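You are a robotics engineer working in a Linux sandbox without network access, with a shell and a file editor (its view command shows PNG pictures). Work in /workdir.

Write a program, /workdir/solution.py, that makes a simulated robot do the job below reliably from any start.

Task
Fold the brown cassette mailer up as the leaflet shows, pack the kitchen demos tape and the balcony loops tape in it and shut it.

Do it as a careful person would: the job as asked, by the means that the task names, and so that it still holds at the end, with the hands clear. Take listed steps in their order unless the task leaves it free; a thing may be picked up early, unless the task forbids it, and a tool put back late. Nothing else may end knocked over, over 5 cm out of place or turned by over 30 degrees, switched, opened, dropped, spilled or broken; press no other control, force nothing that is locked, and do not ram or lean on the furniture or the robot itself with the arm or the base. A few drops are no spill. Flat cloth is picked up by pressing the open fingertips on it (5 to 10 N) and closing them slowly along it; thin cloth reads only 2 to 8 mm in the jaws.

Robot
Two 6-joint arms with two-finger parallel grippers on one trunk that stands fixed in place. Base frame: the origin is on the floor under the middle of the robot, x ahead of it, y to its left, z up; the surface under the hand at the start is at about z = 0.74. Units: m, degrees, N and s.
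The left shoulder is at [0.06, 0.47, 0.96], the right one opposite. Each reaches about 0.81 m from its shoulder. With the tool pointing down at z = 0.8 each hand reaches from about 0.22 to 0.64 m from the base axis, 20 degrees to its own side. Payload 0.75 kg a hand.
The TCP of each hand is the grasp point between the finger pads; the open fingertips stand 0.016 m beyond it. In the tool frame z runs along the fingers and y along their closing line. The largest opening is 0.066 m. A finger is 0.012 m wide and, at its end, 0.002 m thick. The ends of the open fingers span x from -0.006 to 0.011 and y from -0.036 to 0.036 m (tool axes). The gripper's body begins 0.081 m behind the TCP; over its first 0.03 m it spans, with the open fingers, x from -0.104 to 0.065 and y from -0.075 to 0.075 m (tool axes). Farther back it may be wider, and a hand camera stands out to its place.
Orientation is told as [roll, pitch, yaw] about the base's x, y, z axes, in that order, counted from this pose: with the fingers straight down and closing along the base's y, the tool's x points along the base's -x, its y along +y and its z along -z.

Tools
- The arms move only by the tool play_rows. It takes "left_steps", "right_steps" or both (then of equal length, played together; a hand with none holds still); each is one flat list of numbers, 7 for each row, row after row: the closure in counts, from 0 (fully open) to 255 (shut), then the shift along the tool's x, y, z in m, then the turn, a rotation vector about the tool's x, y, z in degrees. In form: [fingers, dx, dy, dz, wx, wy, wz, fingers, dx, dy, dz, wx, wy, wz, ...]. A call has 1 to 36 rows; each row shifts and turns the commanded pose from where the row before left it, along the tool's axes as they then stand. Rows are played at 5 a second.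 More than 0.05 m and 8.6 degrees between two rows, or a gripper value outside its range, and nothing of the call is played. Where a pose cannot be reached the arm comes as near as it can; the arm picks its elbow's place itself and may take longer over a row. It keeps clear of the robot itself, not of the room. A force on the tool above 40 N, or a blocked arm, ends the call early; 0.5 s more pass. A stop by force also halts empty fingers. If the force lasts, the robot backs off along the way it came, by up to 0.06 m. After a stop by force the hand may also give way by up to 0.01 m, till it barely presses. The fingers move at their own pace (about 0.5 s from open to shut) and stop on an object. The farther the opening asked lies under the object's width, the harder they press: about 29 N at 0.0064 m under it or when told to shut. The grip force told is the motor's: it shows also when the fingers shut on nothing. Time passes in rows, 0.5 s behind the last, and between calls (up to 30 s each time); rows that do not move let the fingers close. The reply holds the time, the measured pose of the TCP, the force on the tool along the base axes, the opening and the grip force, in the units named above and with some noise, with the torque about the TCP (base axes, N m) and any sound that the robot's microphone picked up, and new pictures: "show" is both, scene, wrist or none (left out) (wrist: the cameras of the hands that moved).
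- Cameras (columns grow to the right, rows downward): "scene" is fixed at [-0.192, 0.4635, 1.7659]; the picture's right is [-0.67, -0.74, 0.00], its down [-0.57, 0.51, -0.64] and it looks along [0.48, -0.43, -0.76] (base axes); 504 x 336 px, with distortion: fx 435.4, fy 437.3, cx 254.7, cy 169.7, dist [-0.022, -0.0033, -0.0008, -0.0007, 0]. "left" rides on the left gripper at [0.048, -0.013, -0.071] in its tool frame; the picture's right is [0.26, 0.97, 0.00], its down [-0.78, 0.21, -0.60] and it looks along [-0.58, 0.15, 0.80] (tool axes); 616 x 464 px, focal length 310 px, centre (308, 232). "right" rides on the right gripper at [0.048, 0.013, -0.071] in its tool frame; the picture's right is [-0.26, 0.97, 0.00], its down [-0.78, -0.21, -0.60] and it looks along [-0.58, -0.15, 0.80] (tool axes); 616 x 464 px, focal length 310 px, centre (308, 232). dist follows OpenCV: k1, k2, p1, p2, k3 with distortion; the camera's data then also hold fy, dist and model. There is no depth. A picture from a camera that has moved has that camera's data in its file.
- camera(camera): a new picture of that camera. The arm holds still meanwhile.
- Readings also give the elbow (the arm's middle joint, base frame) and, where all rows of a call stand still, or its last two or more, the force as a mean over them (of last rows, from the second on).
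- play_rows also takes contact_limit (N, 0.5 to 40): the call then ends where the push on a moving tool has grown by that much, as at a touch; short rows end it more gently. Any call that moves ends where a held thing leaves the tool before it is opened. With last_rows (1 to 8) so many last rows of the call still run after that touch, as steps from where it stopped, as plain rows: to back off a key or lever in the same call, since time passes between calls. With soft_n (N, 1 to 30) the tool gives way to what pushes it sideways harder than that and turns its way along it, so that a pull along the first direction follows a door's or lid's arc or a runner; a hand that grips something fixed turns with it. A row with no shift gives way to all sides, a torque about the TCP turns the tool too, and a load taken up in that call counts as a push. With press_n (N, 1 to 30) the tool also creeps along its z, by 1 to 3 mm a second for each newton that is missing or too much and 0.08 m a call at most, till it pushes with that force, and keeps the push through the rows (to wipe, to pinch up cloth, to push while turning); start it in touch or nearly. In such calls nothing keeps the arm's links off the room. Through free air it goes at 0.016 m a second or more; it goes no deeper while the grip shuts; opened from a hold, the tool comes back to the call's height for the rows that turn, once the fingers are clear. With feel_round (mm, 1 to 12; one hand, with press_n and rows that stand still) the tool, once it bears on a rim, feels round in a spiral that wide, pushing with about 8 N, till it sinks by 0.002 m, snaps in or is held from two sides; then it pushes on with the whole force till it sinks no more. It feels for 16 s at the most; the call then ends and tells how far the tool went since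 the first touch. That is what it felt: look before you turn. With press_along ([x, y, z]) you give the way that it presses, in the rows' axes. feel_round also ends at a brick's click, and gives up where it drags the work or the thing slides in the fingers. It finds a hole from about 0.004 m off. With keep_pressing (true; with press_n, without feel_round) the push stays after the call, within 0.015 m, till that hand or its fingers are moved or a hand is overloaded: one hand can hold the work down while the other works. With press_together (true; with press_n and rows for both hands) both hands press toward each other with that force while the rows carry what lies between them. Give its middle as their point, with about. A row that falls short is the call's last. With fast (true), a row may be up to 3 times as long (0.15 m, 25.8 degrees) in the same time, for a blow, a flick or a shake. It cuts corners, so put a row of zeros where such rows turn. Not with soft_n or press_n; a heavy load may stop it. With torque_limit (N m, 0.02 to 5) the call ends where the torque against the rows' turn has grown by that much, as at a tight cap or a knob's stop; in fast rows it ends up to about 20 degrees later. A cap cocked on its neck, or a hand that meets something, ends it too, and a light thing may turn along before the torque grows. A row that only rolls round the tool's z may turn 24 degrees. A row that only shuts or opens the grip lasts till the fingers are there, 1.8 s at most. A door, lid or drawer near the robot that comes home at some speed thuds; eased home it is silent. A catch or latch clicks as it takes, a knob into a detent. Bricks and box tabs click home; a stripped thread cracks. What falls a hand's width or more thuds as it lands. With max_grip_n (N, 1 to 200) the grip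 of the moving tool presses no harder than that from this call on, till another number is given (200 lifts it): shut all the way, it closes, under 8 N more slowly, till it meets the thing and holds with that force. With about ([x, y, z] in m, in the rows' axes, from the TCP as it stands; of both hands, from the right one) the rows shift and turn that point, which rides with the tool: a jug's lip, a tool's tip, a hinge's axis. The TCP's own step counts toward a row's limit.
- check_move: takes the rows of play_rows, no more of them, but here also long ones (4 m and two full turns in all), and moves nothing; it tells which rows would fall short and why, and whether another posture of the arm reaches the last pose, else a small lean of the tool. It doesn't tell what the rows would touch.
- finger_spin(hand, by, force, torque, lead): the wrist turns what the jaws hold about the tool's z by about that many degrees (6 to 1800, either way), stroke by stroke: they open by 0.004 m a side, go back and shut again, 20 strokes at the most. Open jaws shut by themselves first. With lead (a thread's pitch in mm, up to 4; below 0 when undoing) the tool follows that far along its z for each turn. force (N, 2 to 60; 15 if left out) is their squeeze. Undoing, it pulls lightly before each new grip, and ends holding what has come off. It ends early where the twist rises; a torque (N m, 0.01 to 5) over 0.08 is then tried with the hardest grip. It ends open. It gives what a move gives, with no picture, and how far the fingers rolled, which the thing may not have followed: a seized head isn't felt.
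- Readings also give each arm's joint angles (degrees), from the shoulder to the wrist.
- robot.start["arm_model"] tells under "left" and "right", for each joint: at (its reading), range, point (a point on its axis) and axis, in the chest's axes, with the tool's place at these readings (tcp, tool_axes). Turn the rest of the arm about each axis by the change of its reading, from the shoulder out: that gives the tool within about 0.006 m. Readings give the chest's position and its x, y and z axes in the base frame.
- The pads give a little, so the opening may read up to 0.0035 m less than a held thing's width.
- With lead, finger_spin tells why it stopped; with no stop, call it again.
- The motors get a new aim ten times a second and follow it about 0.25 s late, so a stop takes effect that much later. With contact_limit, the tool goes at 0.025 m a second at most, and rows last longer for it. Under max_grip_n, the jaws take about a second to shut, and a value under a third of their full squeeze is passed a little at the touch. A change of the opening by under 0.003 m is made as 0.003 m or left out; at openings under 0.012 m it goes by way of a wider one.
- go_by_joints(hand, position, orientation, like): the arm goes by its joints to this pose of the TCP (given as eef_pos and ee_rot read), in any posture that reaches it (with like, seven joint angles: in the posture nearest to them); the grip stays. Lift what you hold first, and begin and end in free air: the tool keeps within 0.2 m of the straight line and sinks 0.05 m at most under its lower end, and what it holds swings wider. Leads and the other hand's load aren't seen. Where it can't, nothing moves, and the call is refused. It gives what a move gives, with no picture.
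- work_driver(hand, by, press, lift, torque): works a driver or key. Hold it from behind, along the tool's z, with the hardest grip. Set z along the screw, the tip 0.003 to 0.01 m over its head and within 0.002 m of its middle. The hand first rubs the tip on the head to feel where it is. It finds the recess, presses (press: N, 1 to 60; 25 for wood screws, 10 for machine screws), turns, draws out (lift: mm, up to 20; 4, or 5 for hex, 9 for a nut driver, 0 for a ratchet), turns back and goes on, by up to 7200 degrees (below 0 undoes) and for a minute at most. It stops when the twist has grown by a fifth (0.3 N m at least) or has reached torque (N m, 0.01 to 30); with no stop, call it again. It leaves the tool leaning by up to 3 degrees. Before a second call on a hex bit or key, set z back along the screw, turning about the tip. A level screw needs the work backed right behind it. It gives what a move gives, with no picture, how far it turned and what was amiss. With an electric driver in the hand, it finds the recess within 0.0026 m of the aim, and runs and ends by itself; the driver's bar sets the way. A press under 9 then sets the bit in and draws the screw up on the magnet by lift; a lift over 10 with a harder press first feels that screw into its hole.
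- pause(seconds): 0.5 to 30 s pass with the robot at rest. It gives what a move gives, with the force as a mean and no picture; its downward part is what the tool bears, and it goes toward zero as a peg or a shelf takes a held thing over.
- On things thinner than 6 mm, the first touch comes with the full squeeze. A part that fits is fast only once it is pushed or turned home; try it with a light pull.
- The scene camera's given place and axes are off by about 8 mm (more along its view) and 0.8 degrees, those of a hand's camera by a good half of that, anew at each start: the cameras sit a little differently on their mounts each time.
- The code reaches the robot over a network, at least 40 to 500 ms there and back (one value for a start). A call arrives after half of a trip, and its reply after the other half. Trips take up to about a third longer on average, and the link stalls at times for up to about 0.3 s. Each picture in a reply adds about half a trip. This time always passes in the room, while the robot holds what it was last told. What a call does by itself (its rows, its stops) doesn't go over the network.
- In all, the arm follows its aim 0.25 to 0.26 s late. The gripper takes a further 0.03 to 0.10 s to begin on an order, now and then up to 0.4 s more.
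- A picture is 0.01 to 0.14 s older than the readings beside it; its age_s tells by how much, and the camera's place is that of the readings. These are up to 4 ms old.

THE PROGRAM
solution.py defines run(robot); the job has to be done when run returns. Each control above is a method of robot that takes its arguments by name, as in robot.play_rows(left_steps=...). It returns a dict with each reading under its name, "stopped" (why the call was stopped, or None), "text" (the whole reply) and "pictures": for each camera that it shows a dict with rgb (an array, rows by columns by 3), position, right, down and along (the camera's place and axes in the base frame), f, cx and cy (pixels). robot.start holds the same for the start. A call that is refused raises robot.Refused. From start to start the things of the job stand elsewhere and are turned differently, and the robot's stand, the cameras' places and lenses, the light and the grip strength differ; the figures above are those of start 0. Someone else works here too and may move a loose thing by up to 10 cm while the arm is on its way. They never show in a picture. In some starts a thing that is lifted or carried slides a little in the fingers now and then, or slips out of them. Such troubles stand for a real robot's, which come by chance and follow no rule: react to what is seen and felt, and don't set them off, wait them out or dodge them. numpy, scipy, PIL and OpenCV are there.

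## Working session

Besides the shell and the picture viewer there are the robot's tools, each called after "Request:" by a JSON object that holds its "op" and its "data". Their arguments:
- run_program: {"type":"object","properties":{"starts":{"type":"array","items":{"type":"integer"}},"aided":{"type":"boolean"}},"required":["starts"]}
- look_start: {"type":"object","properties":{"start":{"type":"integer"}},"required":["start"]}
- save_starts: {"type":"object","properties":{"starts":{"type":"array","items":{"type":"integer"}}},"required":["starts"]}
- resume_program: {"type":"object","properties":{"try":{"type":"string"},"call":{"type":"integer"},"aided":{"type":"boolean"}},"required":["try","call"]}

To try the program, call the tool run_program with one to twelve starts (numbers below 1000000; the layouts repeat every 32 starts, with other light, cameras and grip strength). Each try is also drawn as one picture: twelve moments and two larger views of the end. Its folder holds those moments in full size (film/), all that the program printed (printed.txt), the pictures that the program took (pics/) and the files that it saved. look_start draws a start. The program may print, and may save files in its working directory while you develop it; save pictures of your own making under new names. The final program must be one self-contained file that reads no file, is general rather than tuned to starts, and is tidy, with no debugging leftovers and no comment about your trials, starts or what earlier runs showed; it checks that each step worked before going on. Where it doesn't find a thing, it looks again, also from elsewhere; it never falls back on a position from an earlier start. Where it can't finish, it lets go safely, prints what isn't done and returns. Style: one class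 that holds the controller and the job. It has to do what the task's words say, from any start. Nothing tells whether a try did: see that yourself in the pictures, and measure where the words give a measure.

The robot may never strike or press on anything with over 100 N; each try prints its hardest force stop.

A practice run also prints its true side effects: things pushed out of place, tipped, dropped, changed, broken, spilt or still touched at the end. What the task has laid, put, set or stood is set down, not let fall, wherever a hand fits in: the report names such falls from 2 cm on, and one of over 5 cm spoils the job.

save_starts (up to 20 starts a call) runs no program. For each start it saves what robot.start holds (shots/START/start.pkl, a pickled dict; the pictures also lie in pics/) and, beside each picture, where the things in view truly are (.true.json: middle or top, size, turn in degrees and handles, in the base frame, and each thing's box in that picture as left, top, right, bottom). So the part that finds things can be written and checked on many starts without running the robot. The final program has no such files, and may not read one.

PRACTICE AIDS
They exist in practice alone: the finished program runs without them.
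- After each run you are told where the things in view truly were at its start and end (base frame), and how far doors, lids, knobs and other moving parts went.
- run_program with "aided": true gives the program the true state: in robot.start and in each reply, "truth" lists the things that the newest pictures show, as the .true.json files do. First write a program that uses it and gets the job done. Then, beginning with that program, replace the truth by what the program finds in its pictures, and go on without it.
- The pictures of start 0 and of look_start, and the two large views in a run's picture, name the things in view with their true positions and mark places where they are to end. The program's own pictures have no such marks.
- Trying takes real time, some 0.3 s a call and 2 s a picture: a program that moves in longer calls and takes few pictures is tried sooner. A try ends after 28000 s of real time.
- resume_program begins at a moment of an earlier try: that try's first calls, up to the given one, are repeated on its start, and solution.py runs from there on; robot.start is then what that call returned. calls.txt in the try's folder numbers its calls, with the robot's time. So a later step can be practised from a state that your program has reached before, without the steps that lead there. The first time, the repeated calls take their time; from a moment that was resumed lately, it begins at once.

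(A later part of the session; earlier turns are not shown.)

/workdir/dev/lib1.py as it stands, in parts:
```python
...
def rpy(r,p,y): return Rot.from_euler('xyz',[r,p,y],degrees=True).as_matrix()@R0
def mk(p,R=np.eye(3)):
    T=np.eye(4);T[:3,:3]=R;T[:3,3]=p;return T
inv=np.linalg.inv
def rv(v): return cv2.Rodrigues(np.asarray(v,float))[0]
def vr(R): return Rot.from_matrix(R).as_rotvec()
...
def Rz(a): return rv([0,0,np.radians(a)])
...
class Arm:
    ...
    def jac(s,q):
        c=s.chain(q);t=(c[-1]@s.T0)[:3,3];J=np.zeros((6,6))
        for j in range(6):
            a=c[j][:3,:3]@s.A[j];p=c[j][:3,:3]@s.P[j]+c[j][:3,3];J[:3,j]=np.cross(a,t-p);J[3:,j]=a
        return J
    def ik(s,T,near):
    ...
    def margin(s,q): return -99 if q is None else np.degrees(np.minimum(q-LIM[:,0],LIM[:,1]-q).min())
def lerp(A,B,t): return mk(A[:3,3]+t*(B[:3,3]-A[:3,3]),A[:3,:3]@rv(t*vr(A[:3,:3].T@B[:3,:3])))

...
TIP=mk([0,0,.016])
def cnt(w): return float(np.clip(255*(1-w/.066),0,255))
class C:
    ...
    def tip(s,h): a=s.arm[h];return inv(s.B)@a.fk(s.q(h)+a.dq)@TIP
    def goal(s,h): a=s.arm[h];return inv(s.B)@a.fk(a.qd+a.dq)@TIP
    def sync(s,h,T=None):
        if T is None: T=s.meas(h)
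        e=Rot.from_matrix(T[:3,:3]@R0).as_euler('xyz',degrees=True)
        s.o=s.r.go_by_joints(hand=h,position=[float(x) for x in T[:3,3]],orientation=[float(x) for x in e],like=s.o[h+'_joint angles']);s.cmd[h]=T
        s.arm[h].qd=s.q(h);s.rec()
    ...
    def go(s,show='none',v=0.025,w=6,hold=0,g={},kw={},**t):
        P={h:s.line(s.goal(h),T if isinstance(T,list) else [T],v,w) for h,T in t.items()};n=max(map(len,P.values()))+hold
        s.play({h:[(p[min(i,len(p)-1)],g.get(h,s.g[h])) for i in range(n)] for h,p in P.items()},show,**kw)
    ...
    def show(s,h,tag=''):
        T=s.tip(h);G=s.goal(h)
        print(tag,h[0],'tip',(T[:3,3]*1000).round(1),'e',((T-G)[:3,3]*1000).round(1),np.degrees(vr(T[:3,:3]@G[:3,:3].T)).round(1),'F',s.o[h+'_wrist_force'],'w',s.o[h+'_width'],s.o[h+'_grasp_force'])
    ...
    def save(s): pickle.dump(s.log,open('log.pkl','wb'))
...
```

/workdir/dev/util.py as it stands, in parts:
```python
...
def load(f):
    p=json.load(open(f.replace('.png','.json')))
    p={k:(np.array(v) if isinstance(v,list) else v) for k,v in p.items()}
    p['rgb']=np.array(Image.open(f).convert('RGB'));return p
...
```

```bash
cd /workdir; cat > dev/vis1.py <<'E'
from scipy.ndimage import map_coordinates, gaussian_filter
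from scipy.optimize import least_squares
HALF=np.array([(-100,0),(-100.5,4),(-104,8.5),(-110,10.5),(-110,80),(-108.5,80),(-106.5,103),(-92.5,126.8),(-58.5,126.8),(-55.5,122),(-54,126),(-54,141),(-49.5,141),(-49.5,148),(-47,203),(-37,203),(-36,205),(-32,205),(-28,205),(-24,205),(-19,205),(-17,203),(17,203),(19,205),(24,205),(28,205),(32,205),(36,205),(37,203),(47,203),(49.5,148),(49.5,141),(54,141),(54,126),(55.5,122),(58.5,126.8),(92.5,126.8),(106.5,103),(108.5,80),(110,76),
(112.5,72),(113.5,77),(115.5,84),(125.3,97.5),(139.3,109.8),(157,120),(188.3,120),(204,73),(212,72),(212,67.5),(244,67),(254,64),(260.5,56.7),(263.3,47),(263.4,0)])/1000
OUT=np.vstack([HALF,HALF[::-1]*[1,-1]])
def camT(p):
    U,_,V=np.linalg.svd(np.c_[p['right'],p['down'],p['along']]);return mk(p['position'],U@V)
def proj(p,T,X):
    c=X@T[:3,:3].T+T[:3,3];z=np.maximum(c[...,2],1e-3)
    return np.stack([p['f']*c[...,0]/z+p['cx'],p.get('fy',p['f'])*c[...,1]/z+p['cy']],-1)
def dT(x): return mk(x[3:],rv(x[:3]))
def logT(T): return np.r_[vr(T[:3,:3]),T[:3,3]]
def chroma(rgb):
    im=gaussian_filter(rgb.astype(np.float32),(.7,.7,0));return (im[...,0]-im[...,2])/(im.sum(-1)+10),im.max(-1)
def find_blank(p,C,z=.743):
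    res=.004;xs=np.arange(-.1,.8,res);ys=np.arange(-.45,.65,res)
    X=np.stack([*np.meshgrid(xs,ys,indexing='ij'),np.full((len(xs),len(ys)),z)],-1)
    uv=proj(p,inv(C),X).astype(np.float32)-.5
    r,b=chroma(p['rgb']);m=(2*np.clip((r-.09)/.08,0,1)-1)*(b>60)
    M=cv2.remap(m.astype(np.float32),uv[...,0],uv[...,1],cv2.INTER_LINEAR)
    best=(-1e9,);n=75
    for yaw in range(-60,61,3):
        t=np.zeros((2*n+1,2*n+1),np.uint8)
        cv2.fillPoly(t,[np.round(((OUT@Rz(yaw)[:2,:2].T)/res+n)[:,::-1]*8).astype(np.int32)],1,shift=3)
        ring=cv2.dilate(t,np.ones((11,11)))-t;rim=t-cv2.erode(t,np.ones((11,11)))
        S=cv2.matchTemplate(M,(.3*t+.7*rim-1.*ring).astype(np.float32),cv2.TM_CCORR);i,j=np.unravel_index(S.argmax(),S.shape)
        best=max(best,(S[i,j]/(.3*t.sum()+.7*rim.sum()+ring.sum()),xs[i+n],ys[j+n],yaw))
    return best[0],mk([best[1],best[2],.74],Rz(best[3]))
def samples(half,step=.004):
    P=[];N=[]
    for sg in(1,-1):
        h=half*[1,sg]
        for a,b in zip(h[:-1],h[1:]):
            L=np.linalg.norm(b-a)
            if L<.006: continue
            n=np.array([-(b-a)[1],(b-a)[0]])/L*sg;k=max(1,int(L/step))
            for t in (np.arange(k)+.5)/k: P.append([*(a+t*(b-a)),.003]);N.append([*n,0])
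    return np.array(P),np.array(N)
BP,BN=samples(HALF)
def fit_flat(p,T,rngs=(25,14,8,4,3),P=BP,N=BN):
    im=p['rgb'].astype(float);f=gaussian_filter(im[...,0]-im[...,2],.8);br=im.max(-1);T0=T
    for r in rngs:
        c=P@T[:3,:3].T+T[:3,3]
        uv=proj(p,T,P);n=proj(p,T,P+N*1e-4)-uv;t=proj(p,T,P+np.cross([0,0,1],N)*1e-4)-uv
        nn=np.c_[-t[:,1],t[:,0]];nn/=np.linalg.norm(nn,axis=1)[:,None]+1e-12;nn*=np.sign((nn*n).sum(1))[:,None]
        s=np.arange(-r-3,r+3.1,.5);q=uv[:,None]+s[None,:,None]*nn[:,None]-.5
        ok=(c[:,2]>.03)&(q[...,0].min(1)>1)&(q[...,0].max(1)<614)&(q[...,1].min(1)>1)&(q[...,1].max(1)<462)
        v=map_coordinates(f,[q[...,1],q[...,0]],order=1);b=map_coordinates(br,[q[...,1],q[...,0]],order=1)
        g=v[:,:-4]-v[:,4:];ss=s[2:-2];k=g[:,4:-4].argmax(1)+4;i=np.arange(len(k))
        ok&=(g[i,k]>12)&(b[i,np.minimum(k+12,len(s)-1)]>60)
        den=g[i,k-1]-2*g[i,k]+g[i,k+1];off=ss[k]+.25*np.clip((g[i,k-1]-g[i,k+1])/np.minimum(den,-1e-6),-2,2)
        tg=uv+nn*off[:,None]
        fn=lambda x:np.r_[((proj(p,dT(x)@T,P[ok])-tg[ok])*nn[ok]).sum(1),logT(dT(x)@T@inv(T0))/[.1,.1,.1,.03,.03,.03]]
        res=least_squares(fn,np.zeros(6),loss='cauchy',f_scale=max(.7,r/5),x_scale=[1,1,1,.2,.2,.2]);T=dT(res.x)@T
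    return T,res.jac.T@res.jac,(abs(res.fun[:-6])<1).sum(),np.median(abs(res.fun))
E
cat > dev/t9.py <<'E'
exec(open('dev/lib1.py').read());exec(open('dev/vis1.py').read())
import time
for i in range(32):
    s=pickle.load(open(f'shots/{i}/start.pkl','rb'));m=[t for t in json.load(open(f'shots/{i}/pics/000_left.true.json'))['things']+json.load(open(f'shots/{i}/pics/000_scene.true.json'))['things'] if t['name']=='brown cassette mailer'][0]
    o=''
    for h in('scene','left','right'):
        p=s['pictures'][h];sc,B=find_blank(p,camT(p));o+=f" | {sc:.2f} {((B[:2,3]-m['centre'][:2])*1000).round()} {np.degrees(vr(B[:3,:3])[2])-m['yaw']-90:.0f}"
    print(i,o)
E
time python3 dev/t9.py
cat > dev/e3.py <<'E'
def run(robot):
    c=C(robot);rng=np.random.default_rng(int(robot.start['left_eef_pos'][0]*1e4))
    try:
        p=robot.start['pictures']['left'];sc,B=find_blank(p,camT(p));c.B=B;Bi=inv(B)
        W=lambda T:Bi@T@TIP
        c.sync('right',mk([.33,-.3,1.0],rpy(0,0,0)));c.sync('left',mk([.33,.3,1.0],rpy(0,0,0)))
        c.go(left=W(mk([.42,.42,.86],rpy(0,30,-90))),right=W(mk([.36,-.46,.9],rpy(0,30,60))))
        for w in(.066,.05,.035,.02,0):
            c.go(left=c.goal('left'),right=c.goal('right'),g=dict(left=cnt(w),right=cnt(w)),hold=4,show='wrist');c.log[-1]['tag']='finger'
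        c.go(left=W(mk([.33,.3,.95],rpy(0,0,0))),right=W(mk([.33,-.35,1.0],rpy(0,0,0))),g=dict(left=0,right=0))
        for h,sg in(('left',1),('right',-1)):
            k=0
            while k<10:
                R=rv([np.radians(rng.uniform(-40,15))*sg,np.radians(rng.uniform(-25,25)),0])@rpy(0,0,-sg*rng.uniform(-20,190))
                cam=R@np.array([-.58+.25,.15*sg,.8+.2]);z=rng.uniform(.82,.93)
                p=(B@[.03,sg*.04,0,1])[:3]+np.r_[rng.uniform(-.04,.04,2),0]-cam/-cam[2]*(z-.74+.06)-R@[.048,0,-.071]
                T=mk(p,R);q=c.q(h);ok=p[2]>.83 and .27<p[0]<.48 and (p[1]>B[1,3]-.1 or p[2]>.87)
                for t in np.linspace(0,1,12):
                    q=c.arm[h].ik(lerp(c.cmd[h],T,t),q)
                    if c.arm[h].margin(q)<6 or abs(q[4])<.35 or q[2]<.55: ok=False;break
                if not ok: continue
                k+=1;c.go(**{h:W(T)},hold=3,show='wrist');c.log[-1].update(tag='view',dir=c.arm[h].dir.copy(),B=B)
            c.go(**{h:P(0,-20 if sg<0 else 20,60,0,0,sg*25)},g={h:255})
            for z in range(16,-16,-3):
                c.go(**{h:P(0,-20 if sg<0 else 20,z,0,0,sg*25)},hold=1);c.log[-1].update(tag='touch '+h)
                if c.tip(h)[2,3]*1000>z+3.5: break
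            c.show(h)
            c.go(**{h:P(0,-20 if sg<0 else 20,60,0,0,sg*25)})
            c.go(**{h:W(mk([.33,.35*sg,1.0],rpy(0,0,0)))})
            if sg>0:c.go(right=W(mk([.33,-.15,.95],rpy(0,0,0))))
    finally: c.save()
E
cat dev/lib1.py dev/vis1.py dev/e3.py > solution.py
```

```text
0  | 0.38 [  5. -23.] 0 | 0.45 [ 13. -19.] 0 | 0.18 [29. -3.] -3
1  | 0.81 [ 15. -10.] -1 | 0.70 [11. 34.] -1 | 0.35 [-13.   6.] 2
2  | 0.88 [-8. -1.] -2 | 0.81 [16. -1.] -2 | 0.27 [-4. -5.] 1
3  | 0.49 [  1. -31.] -1 | 0.58 [5. 5.] -1 | 0.17 [-15. -47.] 8
4  | 0.73 [12.  9.] -2 | 0.47 [ 4. 13.] 1 | 0.17 [-12.  -3.] 1
5  | 0.34 [-8. -4.] 2 | 0.40 [ 0. -8.] 2 | 0.20 [  48. -160.] 20
6  | 0.68 [11. 18.] 1 | 0.57 [11. -2.] -5 | 0.21 [19. -2.] 1
7  | 0.78 [ 13. -15.] -1 | 0.63 [-3.  1.] -4 | 0.18 [ -43. -199.] 26
8  | 0.32 [-6.  3.] 1 | 0.71 [ -2. -29.] -2 | 0.11 [   6. -205.] -56
9  | 0.79 [9. 8.] 1 | 0.68 [-15.  12.] 4 | 0.19 [-11.   4.] 1
10  | 0.63 [17. 18.] 0 | 0.62 [  5. -10.] 3 | 0.20 [-19. -18.] 3
11  | 0.80 [  7. -20.] -1 | 0.61 [3. 4.] -4 | 0.14 [-113. -256.] 23
12  | 0.77 [  2. -21.] -1 | 0.57 [-10. -17.] -1 | 0.22 [  30. -165.] 29
13  | 0.89 [-11.  -4.] 1 | 0.57 [-15.  -4.] 1 | 0.19 [  5. -16.] 1
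14  | 0.79 [ -1. -12.] 0 | 0.47 [ 3. -8.] 6 | 0.19 [  -9. -140.] 72
15  | 0.83 [3. 5.] -1 | 0.53 [-5.  5.] -1 | 0.12 [ -17. -195.] -61
16  | 0.69 [11. -4.] 0 | 0.55 [19. 40.] -3 | 0.22 [  31. -168.] 84
17  | 0.79 [11.  3.] -2 | 0.59 [ 3. 35.] -5 | 0.21 [-13.   3.] 4
18  | 0.87 [-5.  5.] 0 | 0.52 [-5. 37.] -3 | 0.12 [43.  1.] -9
19  | 0.82 [-4. -4.] -1 | 0.47 [-12. -48.] 5 | 0.20 [  60. -188.] 41
20  | 0.79 [8. 5.] 0 | 0.59 [-12.   9.] -3 | 0.19 [  68. -127.] 21
21  | 0.79 [ 6. 11.] -2 | 0.57 [-6. 11.] -5 | 0.17 [ -86. -213.] 40
22  | 0.66 [9. 2.] 0 | 0.55 [-11.  14.] 0 | 0.03 [  -3. -290.] -66
23  | 0.68 [ 4. -8.] -1 | 0.55 [-24.   0.] -1 | 0.13 [ 84. -44.] -1
24  | 0.63 [ -7. -10.] -1 | 0.51 [-11.   2.] -1 | 0.16 [  37. -150.] 29
25  | 0.68 [ 3. 12.] 1 | 0.49 [-1.  4.] -5 | 0.27 [ -1. -24.] 1
26  | 0.75 [-2.  6.] 2 | 0.51 [6. 6.] -1 | 0.29 [-10. -10.] 5
27  | 0.82 [ 3. 13.] -1 | 0.66 [23. 37.] -4 | 0.22 [  27. -111.] 23
28  | 0.85 [ -3. -10.] -1 | 0.54 [-3.  6.] -4 | 0.33 [-3. -2.] 2
29  | 0.86 [-1. 14.] 2 | 0.58 [19. 10.] -4 | 0.41 [  3. -22.] -1
30  | 0.89 [-2. 16.] 1 | 0.61 [-14.  -8.] -2 | 0.25 [ 18. -12.] -2
31  | 0.62 [-7.  0.] 1 | 0.51 [-7. -8.] -2 | 0.19 [-23. -24.] 4
real	0m20.030s
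user	0m17.522s
sys	0m0.658s
```

```bash
cd /workdir; ls; ls dev runs; cat dev/lib1.py
```

```text
dev
geo.py
m.png
mont.py
pics
runs
shots
solution.py
start0
dev:
base0.py
cal.pkl
e1.py
e2.py
e3.py
fmask.npy
kin.py
lib0.py
lib1.py
t1.py
t2.py
t3.py
t4.py
t5.py
t6.py
t7.py
t8.py
t9.py
util.py
vis1.py

runs:
003_start2
004_start2
005_start2
006_start2
007_start2
008_start2
009_start2
import numpy as np, cv2, pickle, json
from scipy.spatial.transform import Rotation as Rot
np.set_printoptions(precision=2,suppress=True,linewidth=200)
R0=np.diag([-1.,1,-1])
def rpy(r,p,y): return Rot.from_euler('xyz',[r,p,y],degrees=True).as_matrix()@R0
def mk(p,R=np.eye(3)):
    T=np.eye(4);T[:3,:3]=R;T[:3,3]=p;return T
inv=np.linalg.inv
def rv(v): return cv2.Rodrigues(np.asarray(v,float))[0]
def vr(R): return Rot.from_matrix(R).as_rotvec()
def Rx(a): return rv([np.radians(a),0,0])
def Ry(a): return rv([0,np.radians(a),0])
def Rz(a): return rv([0,0,np.radians(a)])
LIM=np.radians([[-175,175],[-104,70],[2,178],[-175,175],[-105,126],[-175,175]])
class Arm:
    def __init__(s,h):
        s.h=h;s.sg=1 if h=='left' else -1
        y=.47*s.sg
        s.P=np.array([[.06,y,.912],[.06,y,.96],[.1196,y,1.26],[.1196,y,1.46],[.1196,y,1.56],[.1196,y,1.6647]])
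        s.A=np.array([[0,0,-s.sg],[0,1,0],[0,1,0],[0,0,-s.sg],[0,1,0],[0,0,-s.sg]],float)
        s.T0=mk([.1196,y,1.7598]);s.bias=np.zeros(6);s.fric=np.zeros(6);s.dq=np.zeros(6);s.dir=np.zeros(6)
    def chain(s,q):
        T=np.eye(4);out=[]
        for p,a,x in zip(s.P,s.A,q):
            R=rv(a*x);T=T@mk(p-R@p,R);out.append(T)
        return out
    def fk(s,q): return s.chain(q)[-1]@s.T0
    def jac(s,q):
        c=s.chain(q);t=(c[-1]@s.T0)[:3,3];J=np.zeros((6,6))
        for j in range(6):
            a=c[j][:3,:3]@s.A[j];p=c[j][:3,:3]@s.P[j]+c[j][:3,3];J[:3,j]=np.cross(a,t-p);J[3:,j]=a
        return J
    def ik(s,T,near):
        w=T[:3,3]-.1998*T[:3,2]-s.P[1];az=np.arctan2(w[1],w[0]);r=np.hypot(w[0],w[1]);d=np.linalg.norm(w)
        l1=np.hypot(.0596,.3);b=np.arctan2(.0596,.3);l2=.3
        c=(d*d-l1*l1-l2*l2)/(2*l1*l2)
        if abs(c)>1: return None
        e=np.arccos(c);q2=np.arctan2(r,w[2])-np.arctan2(l2*np.sin(e),l1+l2*c)-b;q3=e+b
        M=(rv([0,0,az])@rv([0,q2+q3,0])).T@T[:3,:3]
        best=None
        for sg in(1,-1):
            q5=np.arctan2(sg*np.hypot(M[0,2],M[1,2]),M[2,2]);q4=np.arctan2(sg*M[1,2],sg*M[0,2]);q6=np.arctan2(sg*M[2,1],-sg*M[2,0])
            q=np.array([-s.sg*az,q2,q3,-s.sg*q4,q5,-s.sg*q6])
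            q[[3,5]]=near[[3,5]]+(q[[3,5]]-near[[3,5]]+np.pi)%(2*np.pi)-np.pi
            if best is None or abs(q-near).sum()<abs(best-near).sum(): best=q
        return best
    def grav(s,q):
        c=s.chain(q);pts=[c[1]@np.r_[s.P[2],1],c[3]@np.r_[s.P[4],1],c[5]@np.r_[s.T0[:3,3]-[0,0,.1],1]]
        out=[]
        for j in range(6):
            ax=c[j][:3,:3]@s.A[j];p=(c[j]@np.r_[s.P[j],1])[:3]
            out.append(sum(m*np.cross(x[:3]-p,[0,0,-9.8])@ax for m,x,k in zip((.7,.7,.9),pts,(1,2,5)) if j<=k))
        return np.array(out)
    def offset(s,q,d):
        g=s.grav(q)
        return np.radians(-SAG*g+d*(FR+FRG*abs(g)))+s.bias+d*s.fric
    def margin(s,q): return -99 if q is None else np.degrees(np.minimum(q-LIM[:,0],LIM[:,1]-q).min())
def lerp(A,B,t): return mk(A[:3,3]+t*(B[:3,3]-A[:3,3]),A[:3,:3]@rv(t*vr(A[:3,:3].T@B[:3,:3])))

SAG=np.array([0,.16,.07,.5,.1,0]);FR=np.array([.14,.6,.4,.08,.22,.2]);FRG=np.array([0,.04,0,0,0,0])
TIP=mk([0,0,.016])
def cnt(w): return float(np.clip(255*(1-w/.066),0,255))
class C:
    def __init__(s,robot):
        s.r=robot; s.o=robot.start; s.arm={h:Arm(h) for h in('left','right')}
        s.cmd={h:s.meas(h) for h in s.arm}; s.g={'left':0,'right':0}; s.log=[];s.B=np.eye(4)
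        for h,a in s.arm.items(): a.qd=s.q(h)
    def meas(s,h): return mk(s.o[h+'_eef_pos'],rpy(*s.o[h+'_ee_rot']))
    def q(s,h): return s.arm[h].ik(s.meas(h),np.radians(np.delete(s.o[h+'_joint angles'],2)))
    def tip(s,h): a=s.arm[h];return inv(s.B)@a.fk(s.q(h)+a.dq)@TIP
    def goal(s,h): a=s.arm[h];return inv(s.B)@a.fk(a.qd+a.dq)@TIP
    def sync(s,h,T=None):
        if T is None: T=s.meas(h)
        e=Rot.from_matrix(T[:3,:3]@R0).as_euler('xyz',degrees=True)
        s.o=s.r.go_by_joints(hand=h,position=[float(x) for x in T[:3,3]],orientation=[float(x) for x in e],like=s.o[h+'_joint angles']);s.cmd[h]=T
        s.arm[h].qd=s.q(h);s.rec()
    def rec(s,tag=''):
        s.log.append(dict(tag=tag,o=s.o,cmd=dict(s.cmd),qd={h:a.qd for h,a in s.arm.items()}))
    def play(s,paths,show='none',**kw):
        """paths: hand -> list of (tip pose in the box frame, grip)"""
        rows={}
        for h,path in paths.items():
            a=s.arm[h];out=[];T=s.cmd[h]
            for N,g in path:
                q=a.ik(s.B@N@inv(TIP),a.qd+a.dq)
                if a.margin(q)<0: raise RuntimeError(f'{h} cannot reach {N[:3,3]} {q}')
                q=q-a.dq;a.dir=np.clip(a.dir+(q-a.qd)/np.radians(.08),-1,1);a.qd=q
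                N=a.fk(q+a.offset(q,a.dir));D=inv(T)@N;out.append([g,*D[:3,3],*np.degrees(vr(D[:3,:3]))]);T=N
            rows[h+'_steps']=out;s.cmd[h]=T;s.g[h]=g
        n=len(out)
        for i in range(0,n,36):
            s.o=s.r.play_rows(show=show if i+36>=n else 'none',**{k:[float(x) for r in v[i:i+36] for x in r] for k,v in rows.items()},**kw)
            for k in s.o:
                if 'reach' in k or 'sound' in k or 'hear' in k: print('NOTE',k,s.o[k])
            if s.o['stopped']: print('STOP',s.o['stopped']);break
        s.rec()
    def line(s,A,Bs,v=.025,w=6,n=None):
        out=[]
        for B in Bs:
            D=inv(A)@B;k=n or max(1,int(np.ceil(np.linalg.norm(D[:3,3])/v)),int(np.ceil(np.degrees(np.linalg.norm(vr(D[:3,:3])))/w)))
            out+=[lerp(A,B,(i+1)/k) for i in range(k)];A=B
        return out
    def go(s,show='none',v=0.025,w=6,hold=0,g={},kw={},**t):
        P={h:s.line(s.goal(h),T if isinstance(T,list) else [T],v,w) for h,T in t.items()};n=max(map(len,P.values()))+hold
        s.play({h:[(p[min(i,len(p)-1)],g.get(h,s.g[h])) for i in range(n)] for h,p in P.items()},show,**kw)
    def settle(s,*hs,tol=.001,n=4):
        for it in range(n):
            todo={}
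            for h in hs:
                a=s.arm[h];G=s.goal(h);e=a.qd-s.q(h)
                if np.linalg.norm((G-s.tip(h))[:3,3])>tol:
                    same=np.sign(e)*a.dir>.9
                    a.bias+=np.where(same,.8,.4)*e
                    a.dir=np.where(abs(e)>np.radians(.1),np.sign(e),a.dir)
                    todo[h]=[(G,s.g[h])]*2
            if not todo: break
            s.play(todo)
    def show(s,h,tag=''):
        T=s.tip(h);G=s.goal(h)
        print(tag,h[0],'tip',(T[:3,3]*1000).round(1),'e',((T-G)[:3,3]*1000).round(1),np.degrees(vr(T[:3,:3]@G[:3,:3].T)).round(1),'F',s.o[h+'_wrist_force'],'w',s.o[h+'_width'],s.o[h+'_grasp_force'])
    def truth(s,tag=''):
        out=[]
        for t in s.o.get('truth',[]):
            if t['name']=='brown cassette mailer': out.insert(0,f"{t['centre']} {t['yaw']+90} {t['tilt']}")
            elif 'now' in t and abs(t['now'])>1: out.append(f"{''.join(w[0] for w in t['name'].split()[3:])}={t['now']:.0f}")
        print(tag,'TRUTH',' '.join(out))
    def save(s): pickle.dump(s.log,open('log.pkl','wb'))
def P(x,y,z,yaw=0,tx=0,ty=0):
    """tip pose; mm; the hand leans toward +x by tx and toward +y by ty degrees"""
    return mk(np.array([x,y,z])/1000,rv(np.radians([-ty,tx,0]))@Rz(yaw)@R0)
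def fing(T,w,side):
    """pose of the hand whose finger's inner tip edge (side +-1) is at T"""
    return T@mk([0,-side*(w/2+.001),0])
```

```bash
cd /workdir; cat dev/vis1.py dev/e3.py; cat dev/t8.py; cat dev/util.py
```

```text
from scipy.ndimage import map_coordinates, gaussian_filter
from scipy.optimize import least_squares
HALF=np.array([(-100,0),(-100.5,4),(-104,8.5),(-110,10.5),(-110,80),(-108.5,80),(-106.5,103),(-92.5,126.8),(-58.5,126.8),(-55.5,122),(-54,126),(-54,141),(-49.5,141),(-49.5,148),(-47,203),(-37,203),(-36,205),(-32,205),(-28,205),(-24,205),(-19,205),(-17,203),(17,203),(19,205),(24,205),(28,205),(32,205),(36,205),(37,203),(47,203),(49.5,148),(49.5,141),(54,141),(54,126),(55.5,122),(58.5,126.8),(92.5,126.8),(106.5,103),(108.5,80),(110,76),
(112.5,72),(113.5,77),(115.5,84),(125.3,97.5),(139.3,109.8),(157,120),(188.3,120),(204,73),(212,72),(212,67.5),(244,67),(254,64),(260.5,56.7),(263.3,47),(263.4,0)])/1000
OUT=np.vstack([HALF,HALF[::-1]*[1,-1]])
def camT(p):
    U,_,V=np.linalg.svd(np.c_[p['right'],p['down'],p['along']]);return mk(p['position'],U@V)
def proj(p,T,X):
    c=X@T[:3,:3].T+T[:3,3];z=np.maximum(c[...,2],1e-3)
    return np.stack([p['f']*c[...,0]/z+p['cx'],p.get('fy',p['f'])*c[...,1]/z+p['cy']],-1)
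def dT(x): return mk(x[3:],rv(x[:3]))
def logT(T): return np.r_[vr(T[:3,:3]),T[:3,3]]
def chroma(rgb):
    im=gaussian_filter(rgb.astype(np.float32),(.7,.7,0));return (im[...,0]-im[...,2])/(im.sum(-1)+10),im.max(-1)
def find_blank(p,C,z=.743):
    res=.004;xs=np.arange(-.1,.8,res);ys=np.arange(-.45,.65,res)
    X=np.stack([*np.meshgrid(xs,ys,indexing='ij'),np.full((len(xs),len(ys)),z)],-1)
    uv=proj(p,inv(C),X).astype(np.float32)-.5
    r,b=chroma(p['rgb']);m=(2*np.clip((r-.09)/.08,0,1)-1)*(b>60)
    M=cv2.remap(m.astype(np.float32),uv[...,0],uv[...,1],cv2.INTER_LINEAR)
    best=(-1e9,);n=75
    for yaw in range(-60,61,3):
        t=np.zeros((2*n+1,2*n+1),np.uint8)
        cv2.fillPoly(t,[np.round(((OUT@Rz(yaw)[:2,:2].T)/res+n)[:,::-1]*8).astype(np.int32)],1,shift=3)
        ring=cv2.dilate(t,np.ones((11,11)))-t;rim=t-cv2.erode(t,np.ones((11,11)))
        S=cv2.matchTemplate(M,(.3*t+.7*rim-1.*ring).astype(np.float32),cv2.TM_CCORR);i,j=np.unravel_index(S.argmax(),S.shape)
        best=max(best,(S[i,j]/(.3*t.sum()+.7*rim.sum()+ring.sum()),xs[i+n],ys[j+n],yaw))
    return best[0],mk([best[1],best[2],.74],Rz(best[3]))
def samples(half,step=.004):
    P=[];N=[]
    for sg in(1,-1):
        h=half*[1,sg]
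        for a,b in zip(h[:-1],h[1:]):
            L=np.linalg.norm(b-a)
            if L<.006: continue
            n=np.array([-(b-a)[1],(b-a)[0]])/L*sg;k=max(1,int(L/step))
            for t in (np.arange(k)+.5)/k: P.append([*(a+t*(b-a)),.003]);N.append([*n,0])
    return np.array(P),np.array(N)
BP,BN=samples(HALF)
def fit_flat(p,T,rngs=(25,14,8,4,3),P=BP,N=BN):
    im=p['rgb'].astype(float);f=gaussian_filter(im[...,0]-im[...,2],.8);br=im.max(-1);T0=T
    for r in rngs:
        c=P@T[:3,:3].T+T[:3,3]
        uv=proj(p,T,P);n=proj(p,T,P+N*1e-4)-uv;t=proj(p,T,P+np.cross([0,0,1],N)*1e-4)-uv
        nn=np.c_[-t[:,1],t[:,0]];nn/=np.linalg.norm(nn,axis=1)[:,None]+1e-12;nn*=np.sign((nn*n).sum(1))[:,None]
        s=np.arange(-r-3,r+3.1,.5);q=uv[:,None]+s[None,:,None]*nn[:,None]-.5
        ok=(c[:,2]>.03)&(q[...,0].min(1)>1)&(q[...,0].max(1)<614)&(q[...,1].min(1)>1)&(q[...,1].max(1)<462)
        v=map_coordinates(f,[q[...,1],q[...,0]],order=1);b=map_coordinates(br,[q[...,1],q[...,0]],order=1)
        g=v[:,:-4]-v[:,4:];ss=s[2:-2];k=g[:,4:-4].argmax(1)+4;i=np.arange(len(k))
        ok&=(g[i,k]>12)&(b[i,np.minimum(k+12,len(s)-1)]>60)
        den=g[i,k-1]-2*g[i,k]+g[i,k+1];off=ss[k]+.25*np.clip((g[i,k-1]-g[i,k+1])/np.minimum(den,-1e-6),-2,2)
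        tg=uv+nn*off[:,None]
        fn=lambda x:np.r_[((proj(p,dT(x)@T,P[ok])-tg[ok])*nn[ok]).sum(1),logT(dT(x)@T@inv(T0))/[.1,.1,.1,.03,.03,.03]]
        res=least_squares(fn,np.zeros(6),loss='cauchy',f_scale=max(.7,r/5),x_scale=[1,1,1,.2,.2,.2]);T=dT(res.x)@T
    return T,res.jac.T@res.jac,(abs(res.fun[:-6])<1).sum(),np.median(abs(res.fun))
def run(robot):
    c=C(robot);rng=np.random.default_rng(int(robot.start['left_eef_pos'][0]*1e4))
    try:
        p=robot.start['pictures']['left'];sc,B=find_blank(p,camT(p));c.B=B;Bi=inv(B)
        W=lambda T:Bi@T@TIP
        c.sync('right',mk([.33,-.3,1.0],rpy(0,0,0)));c.sync('left',mk([.33,.3,1.0],rpy(0,0,0)))
        c.go(left=W(mk([.42,.42,.86],rpy(0,30,-90))),right=W(mk([.36,-.46,.9],rpy(0,30,60))))
        for w in(.066,.05,.035,.02,0):
            c.go(left=c.goal('left'),right=c.goal('right'),g=dict(left=cnt(w),right=cnt(w)),hold=4,show='wrist');c.log[-1]['tag']='finger'
        c.go(left=W(mk([.33,.3,.95],rpy(0,0,0))),right=W(mk([.33,-.35,1.0],rpy(0,0,0))),g=dict(left=0,right=0))
        for h,sg in(('left',1),('right',-1)):
            k=0
            while k<10:
                R=rv([np.radians(rng.uniform(-40,15))*sg,np.radians(rng.uniform(-25,25)),0])@rpy(0,0,-sg*rng.uniform(-20,190))
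                cam=R@np.array([-.58+.25,.15*sg,.8+.2]);z=rng.uniform(.82,.93)
                p=(B@[.03,sg*.04,0,1])[:3]+np.r_[rng.uniform(-.04,.04,2),0]-cam/-cam[2]*(z-.74+.06)-R@[.048,0,-.071]
                T=mk(p,R);q=c.q(h);ok=p[2]>.83 and .27<p[0]<.48 and (p[1]>B[1,3]-.1 or p[2]>.87)
                for t in np.linspace(0,1,12):
                    q=c.arm[h].ik(lerp(c.cmd[h],T,t),q)
                    if c.arm[h].margin(q)<6 or abs(q[4])<.35 or q[2]<.55: ok=False;break
                if not ok: continue
                k+=1;c.go(**{h:W(T)},hold=3,show='wrist');c.log[-1].update(tag='view',dir=c.arm[h].dir.copy(),B=B)
            c.go(**{h:P(0,-20 if sg<0 else 20,60,0,0,sg*25)},g={h:255})
            for z in range(16,-16,-3):
                c.go(**{h:P(0,-20 if sg<0 else 20,z,0,0,sg*25)},hold=1);c.log[-1].update(tag='touch '+h)
                if c.tip(h)[2,3]*1000>z+3.5: break
            c.show(h)
            c.go(**{h:P(0,-20 if sg<0 else 20,60,0,0,sg*25)})
            c.go(**{h:W(mk([.33,.35*sg,1.0],rpy(0,0,0)))})
            if sg>0:c.go(right=W(mk([.33,-.15,.95],rpy(0,0,0))))
    finally: c.save()
from t2 import *
from lib0 import mk,rpy,inv
np.set_printoptions(precision=2,suppress=True,linewidth=200)
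def model(m,w):
    a0,a1,e0,e1,b0,b1,t0,t1=m;P=[];D=[];O=[]
    for sg in(1,-1):
        for s in np.arange(2,44,3.):
            P.append([-a0-a1*s,sg*(w/2+e0+e1*s),16-s]);D.append([-a1,sg*e1,-1]);O.append([-1,-sg,0])
            if s<38: P.append([b0+b1*s,sg*(w/2+t0+t1*s),16-s]);D.append([b1,sg*t1,-1]);O.append([1,sg,0])
        for x in np.arange(-3,3.1,1):
            P.append([x,sg*(w/2+e0),16]);D.append([1,0,0]);O.append([0,-sg,1])
    return np.array(P)/1000,np.array(D,float),np.array(O,float)
def edges(p,T,P,D,O,r):
    f=gaussian_filter(np.minimum(p['rgb'].astype(float).mean(-1),110),.7)
    uv=proj(p,T,P);t=proj(p,T,P+D*1e-4)-uv;n=proj(p,T,P+O*1e-4)-uv
    nn=np.c_[-t[:,1],t[:,0]];nn/=np.linalg.norm(nn,axis=1)[:,None];nn*=np.sign((nn*n).sum(1))[:,None]
    s=np.arange(-r-3,r+3.1,.5);q=uv[:,None]+s[None,:,None]*nn[:,None]-.5
    ok=(uv[:,0]>5)&(uv[:,0]<610)&(uv[:,1]<458)
    v=map_coordinates(f,[q[...,1],q[...,0]],order=1,mode='nearest')
    g=(v[:,4:]-v[:,:-4])*(v[:,:-4]<70);ss=s[2:-2];k=g[:,4:-4].argmax(1)+4;i=np.arange(len(k));ok&=g[i,k]>15
    raw=map_coordinates(p['rgb'].astype(float).mean(-1),[q[...,1],q[...,0]],order=1,mode='nearest');g=raw[:,4:]-raw[:,:-4]
    w=np.stack([np.maximum(g[i,k+d],0)**2 for d in range(-3,4)],1);off=ss[k]+.5*(w@np.arange(-3,4))/(w.sum(1)+1e-9)
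    return ok,uv+nn*off[:,None],nn
SG=np.r_[[.006]*3,[.002]*3]
def fitm(p,T0,m,w,x=np.zeros(6),rs=(22,10,4,3)):
    P,D,O=model(m,w)
    for r in rs:
        ok,tg,nn=edges(p,T0@dT(x),P,D,O,r)
        fn=lambda x:np.r_[((proj(p,T0@dT(x),P[ok])-tg[ok])*nn[ok]).sum(1),x/SG*.5]
        res=least_squares(fn,x,loss='cauchy',f_scale=max(.7,r/5),x_scale=SG);x=res.x
    return x,ok,tg,nn,np.median(abs(res.fun[:-6]))
if __name__=='__main__':
    D=[]
    for i in range(32):
        s=pickle.load(open(f'shots/{i}/start.pkl','rb'))
        for h in('left','right'):
            p=s['pictures'][h];M=mk(s[h+'_eef_pos'],rpy(*s[h+'_ee_rot']));D.append([p,inv(camT(p))@M,np.zeros(6),h])
    for h in('left','right'): print(h,np.round(np.mean([inv(d[1]) for d in D if d[3]==h],0),4).tolist())
    m=np.array([5,.1,1,0,5,.35,2,.3])
    from scipy.sparse import lil_matrix
    for it in range(4):
        E=[]
        for d in D:
            x,ok,tg,nn,e=fitm(d[0],d[1],m,66,d[2],(22,10,4) if it<2 else(5,3));d[2]=x;E.append((ok,tg,nn,e))
        n=[e[0].sum()+6 for e in E];S=lil_matrix((sum(n),8+6*64));o=0
        for k in range(64): S[o:o+n[k],:8]=1;S[o:o+n[k],8+6*k:14+6*k]=1;o+=n[k]
        def fn(z):
            P=model(z[:8],66)[0];out=[]
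            for k,(d,(ok,tg,nn,e)) in enumerate(zip(D,E)):
                x=z[8+6*k:14+6*k];out+=[((proj(d[0],d[1]@dT(x),P[ok])-tg[ok])*nn[ok]).sum(1),x/SG*.5]
            return np.concatenate(out)
        z=least_squares(fn,np.r_[m,np.ravel([d[2] for d in D])],jac_sparsity=S,loss='soft_l1',x_scale=np.r_[[1,.03]*4,np.tile(SG,64)],max_nfev=30).x
        m=z[:8];X=z[8:].reshape(64,6)
        for d,x in zip(D,X): d[2]=x
        print(np.round(m,3).tolist(),np.median([e[3] for e in E]),max(e[3] for e in E),'mean',X.mean(0)*1000,'sd',X.std(0)*1000)
    print(X[4:6]*1000)
    for f,w in(('004_start2/pics/011_left',0),('005_start2/pics/012_left',66),('007_start2/pics/018_left',40)):
        p=load('runs/'+f+'.png');x,ok,tg,nn,e=fitm(p,D[4][1],m,w);print(w,x*1000,e,ok.sum())
import numpy as np, json, cv2, pickle, glob
from PIL import Image
from scipy.spatial.transform import Rotation as Rot
np.set_printoptions(precision=4,suppress=True,linewidth=200)
def load(f):
    p=json.load(open(f.replace('.png','.json')))
    p={k:(np.array(v) if isinstance(v,list) else v) for k,v in p.items()}
    p['rgb']=np.array(Image.open(f).convert('RGB'));return p
def camT(p):
    T=np.eye(4);R=np.c_[p['right'],p['down'],p['along']];U,_,V=np.linalg.svd(R);T[:3,:3]=U@V;T[:3,3]=p['position'];return T
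def pose(x,y,z,yaw):
    T=np.eye(4);T[:3,:3]=Rot.from_euler('z',yaw,degrees=True).as_matrix();T[:3,3]=x,y,z;return T
def proj(p,Tcb,X):
    c=X@Tcb[:3,:3].T+Tcb[:3,3]
    return np.stack([p['f']*c[...,0]/c[...,2]+p['cx'],p.get('fy',p['f'])*c[...,1]/c[...,2]+p['cy']],-1)
def rect(p,Tcb,x0=-.13,x1=.28,y0=-.22,y1=.22,res=.0005,z=0.0025):
    xs=np.arange(x1,x0,-res);ys=np.arange(y1,y0,-res)
    X=np.stack([*np.meshgrid(xs,ys,indexing='ij'),np.full((len(xs),len(ys)),z)],-1)
    uv=proj(p,Tcb,X).astype(np.float32)-0.5
    return cv2.remap(p['rgb'],uv[...,0],uv[...,1],cv2.INTER_CUBIC)
```

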